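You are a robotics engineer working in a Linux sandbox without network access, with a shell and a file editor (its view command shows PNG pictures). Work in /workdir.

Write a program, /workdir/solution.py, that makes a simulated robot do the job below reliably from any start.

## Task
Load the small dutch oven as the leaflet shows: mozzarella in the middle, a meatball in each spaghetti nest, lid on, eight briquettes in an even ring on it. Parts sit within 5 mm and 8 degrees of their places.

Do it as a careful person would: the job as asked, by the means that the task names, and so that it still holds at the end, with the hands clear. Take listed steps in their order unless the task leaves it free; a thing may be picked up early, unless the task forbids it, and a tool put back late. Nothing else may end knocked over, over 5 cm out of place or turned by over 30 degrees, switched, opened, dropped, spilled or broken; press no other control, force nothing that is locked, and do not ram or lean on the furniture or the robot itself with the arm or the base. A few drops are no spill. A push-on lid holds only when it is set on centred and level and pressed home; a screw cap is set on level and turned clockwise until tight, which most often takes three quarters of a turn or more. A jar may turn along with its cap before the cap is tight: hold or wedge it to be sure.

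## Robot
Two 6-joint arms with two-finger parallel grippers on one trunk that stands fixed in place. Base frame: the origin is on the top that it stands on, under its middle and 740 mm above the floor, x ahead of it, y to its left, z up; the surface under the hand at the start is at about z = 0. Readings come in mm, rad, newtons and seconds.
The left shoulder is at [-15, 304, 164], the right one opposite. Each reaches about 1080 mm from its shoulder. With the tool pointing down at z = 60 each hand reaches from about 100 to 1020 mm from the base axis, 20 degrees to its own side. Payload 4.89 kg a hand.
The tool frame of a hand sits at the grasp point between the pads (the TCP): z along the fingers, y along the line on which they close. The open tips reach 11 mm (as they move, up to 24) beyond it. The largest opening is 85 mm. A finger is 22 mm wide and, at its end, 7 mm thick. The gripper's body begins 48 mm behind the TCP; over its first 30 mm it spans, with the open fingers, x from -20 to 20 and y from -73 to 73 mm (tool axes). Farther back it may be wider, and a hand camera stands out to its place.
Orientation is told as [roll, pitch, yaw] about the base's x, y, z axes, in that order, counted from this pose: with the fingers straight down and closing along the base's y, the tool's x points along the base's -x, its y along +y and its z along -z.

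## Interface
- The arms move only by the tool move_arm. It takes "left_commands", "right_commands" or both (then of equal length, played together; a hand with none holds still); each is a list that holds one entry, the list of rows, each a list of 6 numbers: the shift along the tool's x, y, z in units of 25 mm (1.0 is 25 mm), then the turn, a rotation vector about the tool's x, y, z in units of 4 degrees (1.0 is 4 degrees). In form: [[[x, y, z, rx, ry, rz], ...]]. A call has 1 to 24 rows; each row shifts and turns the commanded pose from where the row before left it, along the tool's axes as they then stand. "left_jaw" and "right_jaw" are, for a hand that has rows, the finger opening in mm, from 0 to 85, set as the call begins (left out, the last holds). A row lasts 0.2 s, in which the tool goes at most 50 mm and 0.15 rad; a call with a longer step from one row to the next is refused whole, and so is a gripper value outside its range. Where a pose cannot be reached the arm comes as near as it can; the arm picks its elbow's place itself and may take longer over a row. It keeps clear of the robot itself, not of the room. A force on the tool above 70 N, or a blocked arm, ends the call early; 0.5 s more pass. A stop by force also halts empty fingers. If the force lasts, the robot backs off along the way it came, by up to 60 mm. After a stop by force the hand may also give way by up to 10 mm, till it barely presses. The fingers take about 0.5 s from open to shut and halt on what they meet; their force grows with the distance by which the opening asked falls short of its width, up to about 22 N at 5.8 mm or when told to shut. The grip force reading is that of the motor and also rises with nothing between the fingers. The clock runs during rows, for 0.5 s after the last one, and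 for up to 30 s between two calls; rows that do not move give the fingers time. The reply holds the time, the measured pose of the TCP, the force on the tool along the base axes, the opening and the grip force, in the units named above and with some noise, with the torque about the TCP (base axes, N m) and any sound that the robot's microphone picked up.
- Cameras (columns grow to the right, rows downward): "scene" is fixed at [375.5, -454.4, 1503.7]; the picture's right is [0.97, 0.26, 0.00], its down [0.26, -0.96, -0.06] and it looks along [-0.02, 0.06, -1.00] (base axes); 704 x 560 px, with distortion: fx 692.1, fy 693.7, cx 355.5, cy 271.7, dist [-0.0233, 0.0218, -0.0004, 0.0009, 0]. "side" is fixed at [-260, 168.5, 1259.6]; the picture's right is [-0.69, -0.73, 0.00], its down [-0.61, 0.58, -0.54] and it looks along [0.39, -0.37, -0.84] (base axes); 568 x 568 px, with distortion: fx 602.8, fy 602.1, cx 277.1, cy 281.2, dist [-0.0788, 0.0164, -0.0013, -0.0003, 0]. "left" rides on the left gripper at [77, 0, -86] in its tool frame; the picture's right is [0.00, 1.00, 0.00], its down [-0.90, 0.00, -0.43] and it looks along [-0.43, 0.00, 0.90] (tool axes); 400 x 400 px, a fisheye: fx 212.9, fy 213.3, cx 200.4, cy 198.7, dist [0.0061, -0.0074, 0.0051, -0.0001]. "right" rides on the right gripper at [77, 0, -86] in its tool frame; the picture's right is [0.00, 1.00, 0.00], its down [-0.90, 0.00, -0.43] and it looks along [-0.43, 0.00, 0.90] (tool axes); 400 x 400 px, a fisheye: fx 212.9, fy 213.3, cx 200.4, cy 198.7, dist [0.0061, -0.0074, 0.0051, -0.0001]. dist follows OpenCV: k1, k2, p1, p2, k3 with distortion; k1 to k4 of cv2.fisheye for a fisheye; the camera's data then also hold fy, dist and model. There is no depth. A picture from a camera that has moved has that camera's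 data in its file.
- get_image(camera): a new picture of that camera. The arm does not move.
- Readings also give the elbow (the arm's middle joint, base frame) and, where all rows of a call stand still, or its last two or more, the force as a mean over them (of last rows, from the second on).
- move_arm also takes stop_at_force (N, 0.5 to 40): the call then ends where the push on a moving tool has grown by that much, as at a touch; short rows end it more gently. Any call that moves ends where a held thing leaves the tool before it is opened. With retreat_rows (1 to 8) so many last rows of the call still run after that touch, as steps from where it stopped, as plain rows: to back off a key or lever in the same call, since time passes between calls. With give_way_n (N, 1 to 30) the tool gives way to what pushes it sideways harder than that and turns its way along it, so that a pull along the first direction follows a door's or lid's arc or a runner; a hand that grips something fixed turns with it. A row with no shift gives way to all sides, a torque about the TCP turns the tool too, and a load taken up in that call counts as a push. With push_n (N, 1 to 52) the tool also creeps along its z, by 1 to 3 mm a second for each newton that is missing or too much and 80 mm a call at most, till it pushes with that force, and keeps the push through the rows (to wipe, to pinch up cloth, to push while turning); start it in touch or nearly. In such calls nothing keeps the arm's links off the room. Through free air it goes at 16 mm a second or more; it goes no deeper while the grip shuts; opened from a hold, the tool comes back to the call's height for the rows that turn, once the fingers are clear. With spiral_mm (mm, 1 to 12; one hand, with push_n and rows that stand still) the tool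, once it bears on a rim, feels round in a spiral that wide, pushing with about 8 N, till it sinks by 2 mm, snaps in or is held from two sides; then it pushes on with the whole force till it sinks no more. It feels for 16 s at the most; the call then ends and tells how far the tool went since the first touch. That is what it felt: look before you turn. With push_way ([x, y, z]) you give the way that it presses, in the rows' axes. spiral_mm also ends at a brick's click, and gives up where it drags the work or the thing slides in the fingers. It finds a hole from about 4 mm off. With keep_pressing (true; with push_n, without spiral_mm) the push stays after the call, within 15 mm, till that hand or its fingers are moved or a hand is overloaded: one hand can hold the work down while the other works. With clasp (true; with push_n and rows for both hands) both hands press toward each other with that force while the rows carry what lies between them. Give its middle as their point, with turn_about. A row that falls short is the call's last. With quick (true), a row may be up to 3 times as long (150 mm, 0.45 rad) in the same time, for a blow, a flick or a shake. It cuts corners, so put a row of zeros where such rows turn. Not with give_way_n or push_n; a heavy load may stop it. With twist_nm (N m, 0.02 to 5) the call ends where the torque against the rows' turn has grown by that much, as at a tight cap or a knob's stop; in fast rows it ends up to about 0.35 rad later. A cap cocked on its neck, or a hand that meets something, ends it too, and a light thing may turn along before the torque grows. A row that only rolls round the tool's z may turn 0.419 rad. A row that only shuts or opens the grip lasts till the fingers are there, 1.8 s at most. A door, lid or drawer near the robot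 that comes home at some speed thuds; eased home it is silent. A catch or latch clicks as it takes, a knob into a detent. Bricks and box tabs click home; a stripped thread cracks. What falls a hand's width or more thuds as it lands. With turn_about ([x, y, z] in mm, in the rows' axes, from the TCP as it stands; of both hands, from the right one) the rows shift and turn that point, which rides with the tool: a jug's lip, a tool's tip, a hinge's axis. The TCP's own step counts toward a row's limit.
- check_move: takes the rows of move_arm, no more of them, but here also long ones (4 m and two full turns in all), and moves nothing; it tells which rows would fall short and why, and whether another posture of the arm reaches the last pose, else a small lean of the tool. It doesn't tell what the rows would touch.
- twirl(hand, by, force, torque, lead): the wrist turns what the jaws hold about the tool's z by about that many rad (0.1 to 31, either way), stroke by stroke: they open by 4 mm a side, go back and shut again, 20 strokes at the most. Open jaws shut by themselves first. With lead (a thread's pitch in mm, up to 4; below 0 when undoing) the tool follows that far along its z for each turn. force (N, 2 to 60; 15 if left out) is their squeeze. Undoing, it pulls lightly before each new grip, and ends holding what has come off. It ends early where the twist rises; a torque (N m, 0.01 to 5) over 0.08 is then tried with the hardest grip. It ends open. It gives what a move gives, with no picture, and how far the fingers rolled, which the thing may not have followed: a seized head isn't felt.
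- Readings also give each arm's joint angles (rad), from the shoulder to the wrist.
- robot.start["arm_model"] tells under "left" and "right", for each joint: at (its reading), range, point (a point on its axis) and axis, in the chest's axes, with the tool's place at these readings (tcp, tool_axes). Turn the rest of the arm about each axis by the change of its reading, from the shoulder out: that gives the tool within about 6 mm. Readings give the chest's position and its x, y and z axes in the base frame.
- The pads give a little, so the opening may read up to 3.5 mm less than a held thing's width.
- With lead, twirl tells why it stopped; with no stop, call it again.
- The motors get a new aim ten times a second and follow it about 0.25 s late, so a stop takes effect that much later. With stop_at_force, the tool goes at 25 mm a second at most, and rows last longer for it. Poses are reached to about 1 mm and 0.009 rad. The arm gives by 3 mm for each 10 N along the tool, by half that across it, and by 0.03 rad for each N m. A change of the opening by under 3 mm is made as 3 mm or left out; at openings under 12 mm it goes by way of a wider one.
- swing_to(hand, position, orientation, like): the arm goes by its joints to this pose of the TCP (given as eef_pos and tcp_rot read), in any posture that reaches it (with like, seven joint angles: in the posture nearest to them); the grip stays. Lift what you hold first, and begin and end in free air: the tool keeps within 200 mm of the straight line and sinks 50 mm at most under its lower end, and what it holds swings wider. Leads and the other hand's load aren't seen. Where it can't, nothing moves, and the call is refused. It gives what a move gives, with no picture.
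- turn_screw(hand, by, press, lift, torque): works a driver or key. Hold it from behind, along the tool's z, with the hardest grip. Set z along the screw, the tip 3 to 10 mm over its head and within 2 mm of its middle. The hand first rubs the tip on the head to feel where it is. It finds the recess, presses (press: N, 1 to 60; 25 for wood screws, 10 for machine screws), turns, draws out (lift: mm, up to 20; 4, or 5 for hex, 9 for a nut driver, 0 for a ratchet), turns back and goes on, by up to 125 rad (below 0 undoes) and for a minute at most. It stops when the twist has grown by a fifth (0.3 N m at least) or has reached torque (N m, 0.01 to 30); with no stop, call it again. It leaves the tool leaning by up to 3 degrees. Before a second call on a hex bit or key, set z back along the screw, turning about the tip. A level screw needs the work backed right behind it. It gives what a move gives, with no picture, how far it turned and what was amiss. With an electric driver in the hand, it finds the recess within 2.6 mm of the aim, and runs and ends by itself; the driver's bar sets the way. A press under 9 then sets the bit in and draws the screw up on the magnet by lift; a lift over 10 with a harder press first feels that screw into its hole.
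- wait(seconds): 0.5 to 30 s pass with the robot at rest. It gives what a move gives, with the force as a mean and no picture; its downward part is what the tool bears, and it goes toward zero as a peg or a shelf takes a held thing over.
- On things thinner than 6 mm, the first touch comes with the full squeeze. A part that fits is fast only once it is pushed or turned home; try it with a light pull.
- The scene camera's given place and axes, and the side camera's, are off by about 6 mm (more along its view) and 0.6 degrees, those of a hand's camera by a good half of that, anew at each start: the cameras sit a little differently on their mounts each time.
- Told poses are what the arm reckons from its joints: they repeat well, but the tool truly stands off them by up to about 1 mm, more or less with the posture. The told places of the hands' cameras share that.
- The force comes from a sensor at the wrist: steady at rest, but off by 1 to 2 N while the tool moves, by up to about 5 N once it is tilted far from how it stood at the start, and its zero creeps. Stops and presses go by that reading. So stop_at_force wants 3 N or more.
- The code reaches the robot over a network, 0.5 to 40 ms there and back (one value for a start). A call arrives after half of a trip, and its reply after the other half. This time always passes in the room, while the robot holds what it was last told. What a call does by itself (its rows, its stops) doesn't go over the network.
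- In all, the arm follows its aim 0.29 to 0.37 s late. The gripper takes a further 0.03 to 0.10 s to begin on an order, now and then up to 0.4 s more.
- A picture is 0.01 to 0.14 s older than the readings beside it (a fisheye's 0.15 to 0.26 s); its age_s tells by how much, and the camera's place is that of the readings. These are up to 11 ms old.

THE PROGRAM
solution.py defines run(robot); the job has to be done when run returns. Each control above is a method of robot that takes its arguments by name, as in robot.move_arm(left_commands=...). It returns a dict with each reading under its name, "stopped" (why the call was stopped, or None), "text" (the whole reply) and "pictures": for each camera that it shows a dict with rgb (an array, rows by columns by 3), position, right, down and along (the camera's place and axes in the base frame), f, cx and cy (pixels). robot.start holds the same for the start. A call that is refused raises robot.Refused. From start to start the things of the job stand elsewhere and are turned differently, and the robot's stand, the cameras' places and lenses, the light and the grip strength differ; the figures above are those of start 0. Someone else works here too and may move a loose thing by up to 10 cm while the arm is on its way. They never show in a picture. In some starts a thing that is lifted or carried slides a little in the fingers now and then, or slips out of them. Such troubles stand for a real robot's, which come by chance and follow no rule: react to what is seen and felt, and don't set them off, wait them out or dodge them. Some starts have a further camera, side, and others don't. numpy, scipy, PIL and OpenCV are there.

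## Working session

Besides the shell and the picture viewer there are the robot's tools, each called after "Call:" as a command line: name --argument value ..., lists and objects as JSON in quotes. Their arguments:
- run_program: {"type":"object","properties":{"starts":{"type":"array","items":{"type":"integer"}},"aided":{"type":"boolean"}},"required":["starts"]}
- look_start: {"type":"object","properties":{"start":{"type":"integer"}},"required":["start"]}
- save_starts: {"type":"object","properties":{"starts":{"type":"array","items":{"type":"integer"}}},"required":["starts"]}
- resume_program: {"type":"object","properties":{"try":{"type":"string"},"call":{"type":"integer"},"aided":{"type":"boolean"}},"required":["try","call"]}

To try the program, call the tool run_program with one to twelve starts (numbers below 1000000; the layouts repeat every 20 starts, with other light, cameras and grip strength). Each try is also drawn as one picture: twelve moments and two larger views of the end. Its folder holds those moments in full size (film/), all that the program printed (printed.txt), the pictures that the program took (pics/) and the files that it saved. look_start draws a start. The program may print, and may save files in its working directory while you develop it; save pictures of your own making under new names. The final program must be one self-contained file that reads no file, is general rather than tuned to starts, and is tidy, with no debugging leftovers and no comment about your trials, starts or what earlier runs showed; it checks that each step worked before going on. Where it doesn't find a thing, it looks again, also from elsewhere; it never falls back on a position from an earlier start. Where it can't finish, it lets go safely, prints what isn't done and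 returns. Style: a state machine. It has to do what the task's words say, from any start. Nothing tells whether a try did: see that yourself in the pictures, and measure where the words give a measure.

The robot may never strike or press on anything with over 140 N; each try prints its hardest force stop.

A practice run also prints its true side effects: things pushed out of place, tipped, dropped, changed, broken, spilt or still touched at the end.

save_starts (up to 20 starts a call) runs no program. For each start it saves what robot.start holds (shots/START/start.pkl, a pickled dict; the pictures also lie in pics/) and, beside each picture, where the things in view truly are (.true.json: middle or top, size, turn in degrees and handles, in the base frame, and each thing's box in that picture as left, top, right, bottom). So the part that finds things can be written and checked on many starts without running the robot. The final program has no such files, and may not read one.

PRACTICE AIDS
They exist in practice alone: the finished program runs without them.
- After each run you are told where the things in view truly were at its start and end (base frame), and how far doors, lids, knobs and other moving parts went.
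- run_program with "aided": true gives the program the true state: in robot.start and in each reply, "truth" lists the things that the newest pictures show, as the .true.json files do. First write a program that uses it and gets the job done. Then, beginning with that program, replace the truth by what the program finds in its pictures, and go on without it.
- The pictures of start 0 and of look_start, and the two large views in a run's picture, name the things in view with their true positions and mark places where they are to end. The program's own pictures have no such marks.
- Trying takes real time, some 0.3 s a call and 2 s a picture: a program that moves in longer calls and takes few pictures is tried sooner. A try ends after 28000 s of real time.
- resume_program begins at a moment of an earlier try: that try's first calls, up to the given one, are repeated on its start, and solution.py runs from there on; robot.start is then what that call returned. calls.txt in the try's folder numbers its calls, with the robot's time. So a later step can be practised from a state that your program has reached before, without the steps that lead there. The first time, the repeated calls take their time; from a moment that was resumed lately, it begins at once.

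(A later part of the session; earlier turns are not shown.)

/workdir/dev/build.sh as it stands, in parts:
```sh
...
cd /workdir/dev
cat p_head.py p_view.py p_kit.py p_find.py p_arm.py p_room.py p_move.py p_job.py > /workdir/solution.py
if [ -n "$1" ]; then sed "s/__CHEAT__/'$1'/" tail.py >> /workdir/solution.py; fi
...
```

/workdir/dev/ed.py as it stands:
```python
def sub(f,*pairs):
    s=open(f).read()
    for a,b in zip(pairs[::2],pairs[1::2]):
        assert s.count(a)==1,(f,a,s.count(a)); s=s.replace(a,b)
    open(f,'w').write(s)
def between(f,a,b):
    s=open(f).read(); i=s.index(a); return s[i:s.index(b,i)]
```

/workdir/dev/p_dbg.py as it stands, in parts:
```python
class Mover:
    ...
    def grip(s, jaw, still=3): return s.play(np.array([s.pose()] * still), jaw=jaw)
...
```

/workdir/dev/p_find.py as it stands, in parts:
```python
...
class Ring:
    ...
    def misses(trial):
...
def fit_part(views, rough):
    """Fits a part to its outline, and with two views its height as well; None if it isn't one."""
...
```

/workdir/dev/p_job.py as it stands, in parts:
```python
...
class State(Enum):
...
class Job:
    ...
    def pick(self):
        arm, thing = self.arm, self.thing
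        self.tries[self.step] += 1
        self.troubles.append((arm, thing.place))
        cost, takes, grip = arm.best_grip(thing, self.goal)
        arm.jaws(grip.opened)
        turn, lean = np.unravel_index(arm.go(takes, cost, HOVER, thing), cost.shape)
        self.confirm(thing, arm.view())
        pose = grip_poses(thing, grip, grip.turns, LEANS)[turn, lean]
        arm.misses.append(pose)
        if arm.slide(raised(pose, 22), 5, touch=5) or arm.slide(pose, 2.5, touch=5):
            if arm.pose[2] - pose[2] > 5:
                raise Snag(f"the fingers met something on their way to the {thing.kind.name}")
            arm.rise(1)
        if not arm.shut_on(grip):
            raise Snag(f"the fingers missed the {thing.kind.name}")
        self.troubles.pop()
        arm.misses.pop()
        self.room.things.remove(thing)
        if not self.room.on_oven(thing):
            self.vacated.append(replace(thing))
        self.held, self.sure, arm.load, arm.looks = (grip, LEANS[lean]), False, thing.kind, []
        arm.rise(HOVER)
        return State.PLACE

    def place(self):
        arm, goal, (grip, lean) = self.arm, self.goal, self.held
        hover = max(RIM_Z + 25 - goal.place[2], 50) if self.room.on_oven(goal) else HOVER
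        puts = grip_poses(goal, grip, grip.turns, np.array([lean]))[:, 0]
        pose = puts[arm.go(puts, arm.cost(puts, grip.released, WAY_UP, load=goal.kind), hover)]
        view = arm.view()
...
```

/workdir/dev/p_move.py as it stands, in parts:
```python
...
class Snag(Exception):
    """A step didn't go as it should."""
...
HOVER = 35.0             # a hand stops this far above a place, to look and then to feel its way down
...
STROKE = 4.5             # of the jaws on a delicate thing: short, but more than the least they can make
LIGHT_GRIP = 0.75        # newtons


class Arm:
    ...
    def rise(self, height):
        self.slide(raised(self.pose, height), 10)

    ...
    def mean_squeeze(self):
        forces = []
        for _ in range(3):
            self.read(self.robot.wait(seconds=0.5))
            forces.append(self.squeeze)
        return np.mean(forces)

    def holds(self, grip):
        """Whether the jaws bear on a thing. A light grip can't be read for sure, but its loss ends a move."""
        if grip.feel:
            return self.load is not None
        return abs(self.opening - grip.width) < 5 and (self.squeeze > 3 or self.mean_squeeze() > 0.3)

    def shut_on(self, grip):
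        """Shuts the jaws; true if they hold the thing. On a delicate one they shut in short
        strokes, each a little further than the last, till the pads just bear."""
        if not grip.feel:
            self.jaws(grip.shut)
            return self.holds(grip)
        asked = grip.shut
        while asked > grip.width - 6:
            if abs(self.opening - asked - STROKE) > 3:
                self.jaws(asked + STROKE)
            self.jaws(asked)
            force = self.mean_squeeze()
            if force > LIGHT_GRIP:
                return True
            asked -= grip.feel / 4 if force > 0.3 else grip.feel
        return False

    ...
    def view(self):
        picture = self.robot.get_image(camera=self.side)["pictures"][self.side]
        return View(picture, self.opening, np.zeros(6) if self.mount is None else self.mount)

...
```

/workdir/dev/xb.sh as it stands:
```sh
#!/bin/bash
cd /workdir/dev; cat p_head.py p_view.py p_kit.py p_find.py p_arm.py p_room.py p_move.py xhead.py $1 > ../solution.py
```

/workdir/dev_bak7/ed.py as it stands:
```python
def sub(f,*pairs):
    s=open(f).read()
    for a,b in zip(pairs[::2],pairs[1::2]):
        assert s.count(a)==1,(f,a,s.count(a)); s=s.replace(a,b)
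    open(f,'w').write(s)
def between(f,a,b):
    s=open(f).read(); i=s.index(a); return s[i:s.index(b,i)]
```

View /tmp/mb.png

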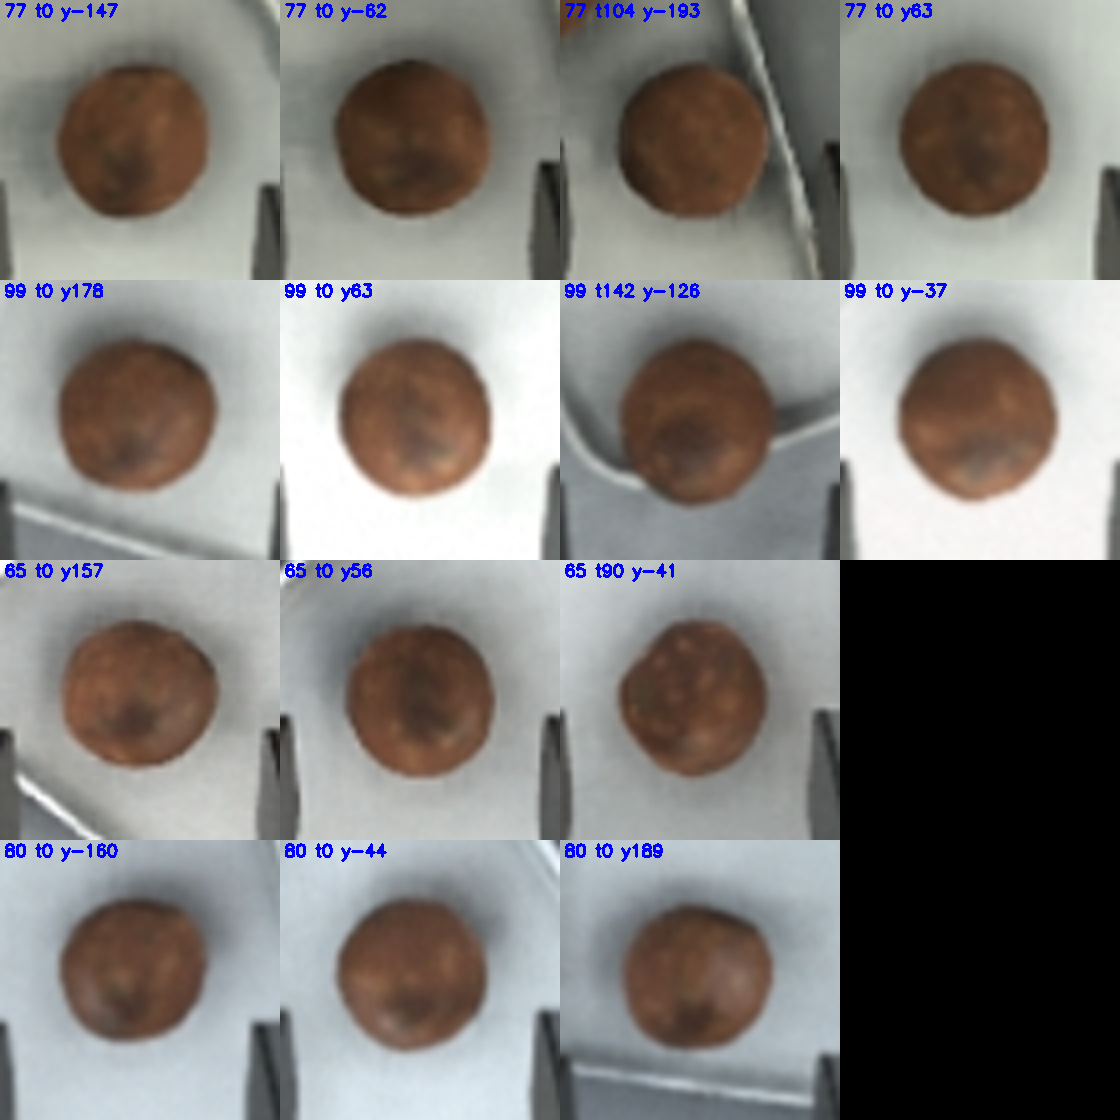

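```bash
cd /workdir/dev; cp -r /workdir/dev /workdir/dev_bak8 2>/dev/null; python3 - <<'E'
from ed import *
sub('p_job.py','''        self.troubles.pop()
        arm.misses.pop()
        self.room.things.remove(thing)
''','''        self.room.things.remove(thing)
''')
sub('p_job.py','''        arm.rise(HOVER)
        return State.PLACE
''','''        arm.rise(HOVER)
        if grip.feel and arm.mean_squeeze() < FAINT_GRIP and fit_part([arm.view()], thing):
            arm.load = None
            raise Snag(f"the {thing.kind.name} has stayed behind")
        self.troubles.pop()
        arm.misses.pop()
        return State.PLACE
''')
sub('p_move.py','''LIGHT_GRIP = 0.75        # newtons
''','''FAINT_GRIP = 0.3         # newtons: the pads touch something
LIGHT_GRIP = 0.75        # newtons: enough to lift a delicate thing
''')
sub('p_move.py','self.mean_squeeze() > 0.3)','self.mean_squeeze() > FAINT_GRIP)')
sub('p_move.py','if force > 0.3 else','if force > FAINT_GRIP else')
E
grep -v "jaw\|rows\|squeeze" ../runs/035_start77/trace.txt | sed -n 1,150p | cut -c1-140
```

```text
SURVEY t=0 call=0 right 
MEASURE t=0 call=0 right 
    pic 0 call 6 right [ 380.4 -516.3  308. ] [-15.   13.1]
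    pic 1 call 9 right [ 327.5 -445.3  157.4] [90.  12.7]
    pic 2 call 12 right [ 311.6 -376.3  217. ] [105.1  13.1]
    pic 3 call 15 right [ 353.8 -522.2  217.9] [60.1 13.2]
   known {'lid': 1, 'mozz': 1, 'nest': 3, 'meat': 2, 'briq': 1}
   known {'lid': 1, 'mozz': 1, 'nest': 3, 'meat': 2, 'briq': 1}
   known {'lid': 1, 'mozz': 1, 'nest': 3, 'meat': 3, 'briq': 2}
   known {'lid': 1, 'mozz': 1, 'nest': 3, 'meat': 3, 'briq': 2}
   measured oven [ 326.3 -500.3    0. ] 0.0 mount [0.71, -1.55, -0.07, -0.25, 0.28, -0.19]
INSPECT t=18 call=15 right 
    pic 4 call 19 right [ 312.6 -553.8  147. ] [-104.8   13. ]
   oven [ 326.4 -500.2    0. ] 0.0 shift [0. 0.] done 0 cpu 0.3
APPROACH t=32 call=19 right mozzarella
    pic 5 call 22 right [ 209.8 -142.1   93.1] [-15.2  12.7]
   thing [ 154.1 -133.2    4. ] q0.97 err [ 1.1 -0.2 -0. ]
PICK t=39 call=22 right mozzarella
    pic 6 call 26 right [ 155.6 -131.6   71.9] [59.7  7.1]
   thing [ 154.1 -133.2    3.9] q0.97 err [ 1.1 -0.2 -0.1]
PLACE t=57 call=34 right mozzarella
    pic 7 call 38 right [ 330.2 -500.5  159.8] [-14.9   7.2]
   in hand [0.4 0.6 0. ] tilt 1 
INSPECT t=78 call=43 right mozzarella
    pic 8 call 46 right [ 380.8 -514.9  146.9] [-15.3  13.1]
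   oven [ 326.8 -499.9    0. ] 0.0 shift [-0. -0.] done 1 cpu 0.4
      mozz off goal [ 1.2 -0.2  0. ]  q1.00 err [ 1.  -0.1  0.4] 
APPROACH t=80 call=46 right nest
    pic 9 call 49 right [ 213.8 -167.    97.4] [105.  13.]
   thing [ 228.5 -219.1    4. ] q1.00 err [0.5 0.9 0. ]
PICK t=86 call=49 right nest
    pic 10 call 53 right [ 230.1 -218.    69.6] [45.2  6.9]
   thing [ 228.9 -219.4    3.7] q1.00 err [ 0.9  0.6 -0.3]
PLACE t=142 call=91 right nest
    pic 11 call 94 right [ 380.8 -499.   160.4] [-0.2  7.3]
   in hand [ 0.2  0.1 -0.9] tilt 0 
INSPECT t=162 call=99 right nest
    pic 12 call 102 right [ 382.8 -500.   147.6] [ 0.1 12.7]
   oven [ 326.6 -500.4    0. ] 0.0 shift [-0.2  0.2] done 2 cpu 0.4
      mozz off goal [ 1.4 -0.4  0. ]  q1.00 err [ 1.  -0.8  0.4] 
      nest off goal [1.3 1.1 0. ]  q0.97 err [ 1.1 -0.3  0.4] 
APPROACH t=163 call=102 right nest
    pic 13 call 105 right [ 219.4 -246.7   96.9] [104.7  12.7]
   thing [ 232.6 -301.7    4. ] q1.00 err [ 0.6 -0.7  0. ]
PICK t=169 call=105 right nest
    pic 14 call 109 right [ 235.2 -297.8   69.5] [60.  20.8]
   thing [ 232.6 -301.8    3.8] q1.00 err [ 0.6 -0.8 -0.2]
PLACE t=205 call=132 right nest
    pic 15 call 136 right [ 302.7 -458.7  159.5] [-44.9  20.8]
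   in hand [ 0.8 -0.1 -0.8] tilt 0 
INSPECT t=226 call=141 right nest
    pic 16 call 144 right [ 365.9 -541.2  147.6] [-45.2  13. ]
   oven [ 326.6 -500.1    0. ] 0.0 shift [-0.2  0.2] done 3 cpu 0.4
      mozz off goal [ 1.3 -0.1  0. ]  q1.00 err [ 0.9 -0.2  0.4] 
      nest off goal [-0.2 -0.8  0. ]  q1.00 err [ 1.2 -0.6  0.4] 
      nest off goal [1.1 1.2 0. ]  q0.97 err [1.  0.1 0.4] 
APPROACH t=228 call=144 right nest
    pic 17 call 147 right [ 273.4 -109.2   97. ] [29.9 12.6]
   thing [ 225.  -137.5    4. ] q1.00 err [1.  0.5 0. ]
PICK t=234 call=147 right nest
    pic 18 call 151 right [ 225.  -137.2   70.5] [29.9  0.4]
   thing [ 224.9 -137.5    4.2] q1.00 err [0.9 0.5 0.2]
PLACE t=294 call=194 right nest
    pic 19 call 198 right [ 300.8 -544.4  161.9] [-120.    0.]
   in hand [ 1.8  0.4 -0.5] tilt 0 
INSPECT t=316 call=203 right nest
    pic 20 call 206 right [ 341.4 -554.1  147.2] [-75.3  13. ]
   oven [ 326.4 -500.1    0. ] 0.0 shift [ 0.6 -0.1] done 4 cpu 0.4
      mozz off goal [ 1.1 -0.6  0. ]  q1.00 err [ 0.5 -0.7  0.4] 
      nest off goal [-0.1 -0.9  0. ]  q1.00 err [ 1.1 -0.7  0.4] 
      nest off goal [2.5 1.3 0. ]  q1.00 err [ 0.8 -0.1  0.4] 
      nest off goal [1.2 1.1 0. ]  q0.98 err [0.9 0.1 0.4] 
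APPROACH t=319 call=206 right meatball
    pic 21 call 209 right [ 205.2 -166.    96.5] [29.9 13. ]
   thing [ 157.4 -193.2    4. ] q1.00 err [ 1.4 -0.2  0. ]
PICK t=326 call=209 right meatball
    pic 22 call 213 right [ 158.6 -190.4   75. ] [60.   7.1]
   thing [ 157.4 -193.1    4.7] q1.00 err [ 1.4 -0.1  0.7]
PLACE t=339 call=217 right meatball
    pic 23 call 220 right [ 382.9 -499.9  168.4] [-14.9   7.2]
   in hand [0.1 0.1 0.5] tilt 0 
INSPECT t=358 call=225 right meatball
    pic 24 call 228 right [ 380.5 -515.3  147.1] [-15.  13.]
   oven [ 326.5 -500.2    0. ] 0.0 shift [ 0.6 -0.1] done 5 cpu 0.5
      mozz off goal [ 1.3 -0.3  0. ]  q1.00 err [ 0.8 -0.5  0.4] 
      nest off goal [-0.3 -0.4  0. ]  q1.00 err [ 1.  -0.4  0.4] 
      nest off goal [2.5 1.2 0. ]  q1.00 err [ 0.9 -0.3  0.4] 
      nest off goal [1.4 0.7 0. ]  q1.00 err [ 0.2 -0.5  0.4] 
      meat off goal [0.3 0.7 0. ]  q1.00 err [ 0.9 -0.2  0.9] 
APPROACH t=360 call=228 right meatball
    pic 25 call 231 right [ 200.3 -213.5   96. ] [44.8 13.1]
   thing [ 160.3 -253.     4. ] q1.00 err [ 1.3 -0.   0. ]
PICK t=366 call=231 right meatball
    pic 26 call 235 right [ 162.2 -247.2   74.7] [75.1 14.4]
   SNAG stopped in row 5 (right hand): the held thing left the tool; the commanded pose is now the measured one
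   thing [ 160.3 -253.     4.5] q1.00 err [ 1.3 -0.   0.5]
RECOVER t=378 call=239 right meatball
    pic 27 call 246 right [ 189.4 -199.7  228.8] [60.  12.9]
   known {'lid': 1, 'briq': 2, 'mozz': 1, 'nest': 3, 'meat': 3}
INSPECT t=387 call=246 right meatball
    pic 28 call 249 right [ 380.2 -514.9  147.1] [-15.1  13.2]
    pic 29 call 252 right [ 353.5 -469.6  132.3] [-14.7  13. ]
   oven [ 326.7 -500.     0. ] 0.0 shift [ 0.6 -0.1] done 5 cpu 0.7
      mozz off goal [ 1.2 -0.4  0. ]  q1.00 err [ 0.9 -0.5  0.4] 
      nest off goal [2.5 1.1 0. ]  q0.97 err [ 1.1 -0.2  0.4] 
      nest off goal [1.2 0.9 0. ]  q1.00 err [ 0.2 -0.1  0.4] 
      meat off goal [0.2 0.7 0. ]  q0.92 err [0.8 0.2 0.9] 
      nest off goal [-0.2 -0.8  0. ]  q1.00 err [ 1.3 -0.5  0.4] 
APPROACH t=394 call=252 right meatball
    pic 30 call 255 right [ 156.4 -217.7   95.7] [75.  13.1]
   thing [ 140.8 -272.1    4. ] q1.00 err [ 0.8 -0.1  9. ] TILT104
PICK t=400 call=255 right meatball
    pic 31 call 259 right [ 142.9 -263.9   73.9] [74.8 21. ]
   thing [ 140.9 -271.9    5. ] q1.00 err [ 0.9  0.1 10. ] TILT104
PLACE t=412 call=263 right meatball
    pic 32 call 266 right [ 308.  -457.8  170. ] [-14.9  21.1]
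   in hand [ 0.6 -0.5  0.7] tilt 103 
INSPECT t=430 call=271 right meatball
    pic 33 call 274 right [ 380.9 -514.5  146.5] [-14.8  12.9]
   oven [ 326.5 -500.1    0. ] 0.0 shift [ 0.6 -0.1] done 6 cpu 0.5
      mozz off goal [ 1.2 -0.4  0. ]  q1.00 err [ 0.7 -0.5  0.4] 
      nest off goal [-0.1 -0.6  0. ]  q1.00 err [ 1.2 -0.4  0.4] 
      nest off goal [2.5 1.1 0. ]  q0.93 err [ 0.9 -0.3  0.4] 
      nest off goal [1.2 0.6 0. ]  q0.93 err [ 0.  -0.4  0.4] 
      meat off goal [0.7 1.7 0. ]  q0.92 err [-0.  -0.4  9.9] TILT104 
      meat off goal [0.5 0.8 0. ]  q1.00 err [1.  0.  0.9] 
APPROACH t=432 call=274 right meatball
    pic 34 call 277 right [ 191.  -265.    97.2] [59.8 13.2]
APPROACH t=437 call=277 right meatball
    pic 35 call 280 right [ 221.3 -248.5   96.1] [75.3 13.1]
   thing [ 206.8 -302.1    4. ] q1.00 err [ 0.8 -0.1  0. ]
PICK t=440 call=280 right meatball
    pic 36 call 284 right [ 211.1 -297.8   74.9] [44.9 13.7]
   thing [ 206.9 -302.2    4.2] q1.00 err [ 0.9 -0.2  0.2]
PLACE t=453 call=288 right meatball
    pic 37 call 291 right [ 306.  -546.6  169.5] [-15.   13.8]
   in hand [0.4 0.  1.2] tilt 5 
INSPECT t=471 call=296 right meatball
    pic 38 call 299 right [ 380.7 -514.5  147.8] [-15.  13.]
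   oven [ 326.6 -500.3    0. ] 0.0 shift [ 0.6 -0.1] done 7 cpu 0.5
      mozz off goal [ 1.1 -0.4  0. ]  q0.98 err [ 0.7 -0.7  0.4] 
      nest off goal [2.5 1.2 0. ]  q0.92 err [ 1.  -0.5  0.4] 
      nest off goal [-0.3 -0.7  0. ]  q0.97 err [ 1.2 -0.7  0.4] 
      nest off goal [1.2 0.6 0. ]  q0.93 err [ 0.1 -0.7  0.4] 
      meat off goal [0.7 1.5 0. ]  q0.93 err [ 0.  -0.9  9.9] TILT104 
      meat off goal [0.6 2.  0. ]  q0.97 err [ 0.3 -1.   0.9] 
      meat off goal [0.4 0.8 0. ]  q1.00 err [ 1.  -0.2  0.9] 
APPROACH t=473 call=299 right lid
    pic 39 call 302 right [ 255.1 -755.5  140.1] [30.1 25.1]
   thing [ 183.3 -797.3    0. ] q1.00 err [ 0.3 -0.3  0. ] y-1
```

```bash
cd /workdir/dev; cat score.py; cat t62.py; python3 t62.py ../runs/035_start* 2>&1 | tail -30
```

```text
"""Final offsets from the truth of aided logs: python score.py RUNS"""
from lib import *
OY={0:-400,1:-250,2:-500,3:-400,4:-100,5:0,6:-500,7:-300,8:-500,9:-250,10:0,11:-350,12:-500,13:-100,14:-500,15:0,16:-200,17:-500,18:-100,19:-100}
allm=[]
for d in sys.argv[1:]:
    d=d.rstrip('/'); L=pickle.load(open(d+'/log.pkl','rb')); s=int(d.split('start')[1])%20
    o=np.array([275 if s==9 else 325,OY[s],0.])
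    last={}
    for l in L:
        for t in l['truth'] or []:
            c=np.array(t['centre'])
            for i,(k,r,a) in enumerate(PLAN):
                if k.name[:4] in t['name'] or (k is LID and 'lid' in t['name']):
                    g=o+heading(np.array(a))*r
                    if apart(c,g)<15 and (c[2]<70 if i<7 else 110<c[2]<127): last[i]=(c-g,t)
    out=[]
    for i in range(16):
        out.append('%.1f'%np.hypot(*last[i][0][:2]) if i in last else '--')
        if 4<=i<7 and i in last: allm.append((np.hypot(*last[i][0][:2]),apart(last[i][0],last[i-3][0]),last[i][1]['tilt']))
    print(os.path.basename(d),'|',out[0],'|',*out[1:4],'|',*out[4:7],'|',out[7],'|',*out[8:],'| tilt',[last[i][1]['tilt'] for i in range(4,7) if i in last])
a=np.array(allm); print('meatball off nominal',np.percentile(a[:,0],[50,90,97,100]).round(1),'off nest',np.percentile(a[:,1],[50,90,97,100]).round(1))
import sys,re,os
for d in sys.argv[1:]:
    T=open(d+'/trace.txt').read().split('\n')
    for i,l in enumerate(T):
        if l.startswith('PLACE') and 'meatball' in l:
            j=i+1
            while j<len(T) and not T[j].startswith(('INSPECT','RECOVER','MEASURE')): j+=1
            blk=T[i:j]; pic=[b for b in blk if 'pic ' in b]; ih=[b for b in blk if 'in hand' in b]; rows=[b for b in blk if ' rows ' in b]; jw=[b for b in blk if ' jaw ' in b]
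            if not(pic and ih and rows and jw): continue
            k=j+1
            while k<len(T) and not T[k][:1].isupper(): k+=1
            m=[b for b in T[j:k] if 'meat off' in b]
            pk=[b for b in T[max(i-12,0):i] if 'jaw 25' in b]
            print(os.path.basename(d)[-7:],re.search(r'\] (\[.*\])',pic[0]).group(1),'g',pk[-1].split(' w ')[1][:12] if pk else '',ih[0].strip()[8:],'| z',re.search(r'\[(.*?)\]',rows[-1]).group(1).split()[2],'F',re.search(r'F (\[.*?\])',rows[-1]).group(1),'T' if 'stopped' in rows[-1] else ' ','|',m[-1].split('goal')[1].split('q')[0] if m else '',re.findall('TILT\d+',m[-1]) if m else '')
/workdir/dev/t62.py:14: SyntaxWarning: invalid escape sequence '\d'
  print(os.path.basename(d)[-7:],re.search(r'\] (\[.*\])',pic[0]).group(1),'g',pk[-1].split(' w ')[1][:12] if pk else '',ih[0].strip()[8:],'| z',re.search(r'\[(.*?)\]',rows[-1]).group(1).split()[2],'F',re.search(r'F (\[.*?\])',rows[-1]).group(1),'T' if 'stopped' in rows[-1] else ' ','|',m[-1].split('goal')[1].split('q')[0] if m else '',re.findall('TILT\d+',m[-1]) if m else '')
tart102 [-29.7   6.9] g 28.0 g 7.6   [-0.4 -0.8  1. ] tilt 0 | z 83.9 F [0.3 0.5 0.4]   |  [1.1 0.8 0. ]   []
tart102 [0.2 7. ] g 30.0 g 19.6  [-0.  -0.3 -0.5] tilt 0 | z 84.7 F [-0.4  1.1  0.1]   |  [0.9 0.6 0. ]   []
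tart102 [-14.3  14.2] g 28.4 g 11.4  [-0.6 -0.8  0.5] tilt 0 | z 84.7 F [ 0.9 -0.2 -0.7]   |  [ 0.3 -0.5  0. ]   []
start77 [-14.9   7.2] g 28.3 g 16.3  [0.1 0.1 0.5] tilt 0 | z 84.8 F [-0.3  0.1  0.5]   |  [0.3 0.7 0. ]   []
start77 [-14.9  21.1] g 28.9 g 15.3  [ 0.6 -0.5  0.7] tilt 103 | z 85.1 F [-0.7  0.8  0.7]   |  [0.5 0.8 0. ]   []
start77 [-15.   13.8] g 28.3 g 15.3  [0.4 0.  1.2] tilt 5 | z 84.5 F [-0.4 -0.3  2.2]   |  [0.4 0.8 0. ]   []
start80 [-30.1   0.1] g 28.4 g 8.4   [-0.3  1.1  0.3] tilt 1 | z 82.7 F [-0.2  0.4  1.4]   |  [ 1.4 -0.4  0. ]   []
start80 [14.9  6.9] g 30.0 g 12.9  [-0.3  1.1  1. ] tilt 1 | z 84.8 F [-0.6  0.1  0.5]   |  [ 1.7 -0.5  0. ]   []
start80 [179.8  -7. ] g 29.2 g 9.8   [ 0.5 -1.4 -1.9] tilt 0 | z 84.4 F [-0.5 -0.4  0.5]   |  [ 1.3 -0.5  0. ]   []
start83 [ 0.2 -0. ] g 28.1 g 7.6   [0.9 0.1 0.6] tilt 1 | z 83.1 F [-0.2 -0.2  0.7]   |  [ 0.2 -0.   0. ]   []
start83 [14.9  7.1] g 30.2 g 14.2  [0.7 0.3 0.7] tilt 0 | z 84.5 F [-0.4  0.   0.4]   |  [0.  0.3 0. ]   []
start83 [15.1  6.9] g 28.8 g 9.1   [ 1.   0.1 -0. ] tilt 0 | z 84.3 F [-0.4 -0.2  0.8]   |  [-0.1  0.4  0. ]   []
start86 [0.1 7. ] g 28.3 g 15.7  [ 0.9 -0.1  0.1] tilt 0 | z 83.4 F [ 0.5 -0.4  0.1]   |  [0.  0.8 0. ]   []
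start86 [0.2 7. ] g 28.9 g 12.7  [ 1.5 -0.5  1.8] tilt 3 | z 83.9 F [ 0.6 -0.3 -0.1]   |  [0.  1.5 0. ]   []
start86 [-14.8  13.8] g 28.9 g 15.2  [ 1.9 -0.2  0.2] tilt 1 | z 83.9 F [-0.6 -0.2  2.9]   |  [0.  1.8 0. ]   []
start91 [15.  -0.3] g 28.3 g 11.1  [-1.6 -0.8 -0.5] tilt 0 | z 82.1 F [-1.2  1.   4.4]   |  [-0.  -0.3  0. ]   []
start91 [15.5  7.3] g 29.6 g 15.2  [-1.5 -0.1  0.6] tilt 1 | z 83.7 F [-0.7  0.1  0. ]   |  [-0.1 -0.5  0. ]   []
start91 [15.5  6.8] g 28.3 g 12.1  [-2.3 -0.1 -0.1] tilt 0 | z 83.2 F [-0.2  0.1  0.1] T |  [ 0.  -0.6  0. ]   []
start98 [-74.5  -0.1] g 28.1 g 11.2  [ 0.5 -0.3  0.9] tilt 0 | z 82.9 F [0.4 0.1 0.2]   |  [-0.2  0.   0. ]   []
start98 [-74.7   7.3] g 28.4 g 10.9  [ 0.3 -0.6 -0.4] tilt 1 | z 83.6 F [ 0.  -0.4  0.4]   |  [-0.1  0.1  0. ]   []
start98 [-15.1   7.2] g 29.6 g 14.8  [ 0.8 -0.1  1.4] tilt 2 | z 83.5 F [ 0.2 -0.2  0.9]   |  [-0.2 -2.   0. ]   ['TILT4']
start99 [-60.2   0.1] g 28.8 g 11.9  [ 0.3  0.3 -0.9] tilt 1 | z 83.6 F [-0.8  0.8  0.6]   |  [ 0.9 -0.2  0. ]   []
start99 [29.7 -0. ] g 28.0 g 6.4   [-0.2  0.8 -0.1] tilt 142 | z 82.5 F [0.2 0.  2.3]   |  [ 0.9 -0.7  0. ]   []
start99 [-74.9   6.9] g 30.4 g 14.7  [0.4 0.9 0.6] tilt 1 | z 84.4 F [-0.3  0.1 -0.2]   |  [ 0.8 -0.4  0. ]   []
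```

```bash
cd /workdir/dev; ./build.sh -; cat build.sh; timeout 500 python3 fake.py 0 4 9 2>&1 | tail -5
```

```text
1743 /workdir/solution.py
#!/bin/bash
# build.sh [cheat flags | -]  : with an argument adds the dev tail
cd /workdir/dev
cat p_head.py p_view.py p_kit.py p_find.py p_arm.py p_room.py p_move.py p_job.py > /workdir/solution.py
if [ -n "$1" ]; then sed "s/__CHEAT__/'$1'/" tail.py >> /workdir/solution.py; fi
python -m py_compile /workdir/solution.py && wc -l /workdir/solution.py
0 OK  t=637 calls=309 pics=71 states=72 cpu=52 ev 0 
4 OK  t=690 calls=328 pics=80 states=77 cpu=42 ev 0 
9 OK  t=655 calls=317 pics=72 states=75 cpu=49 ev 0 
```

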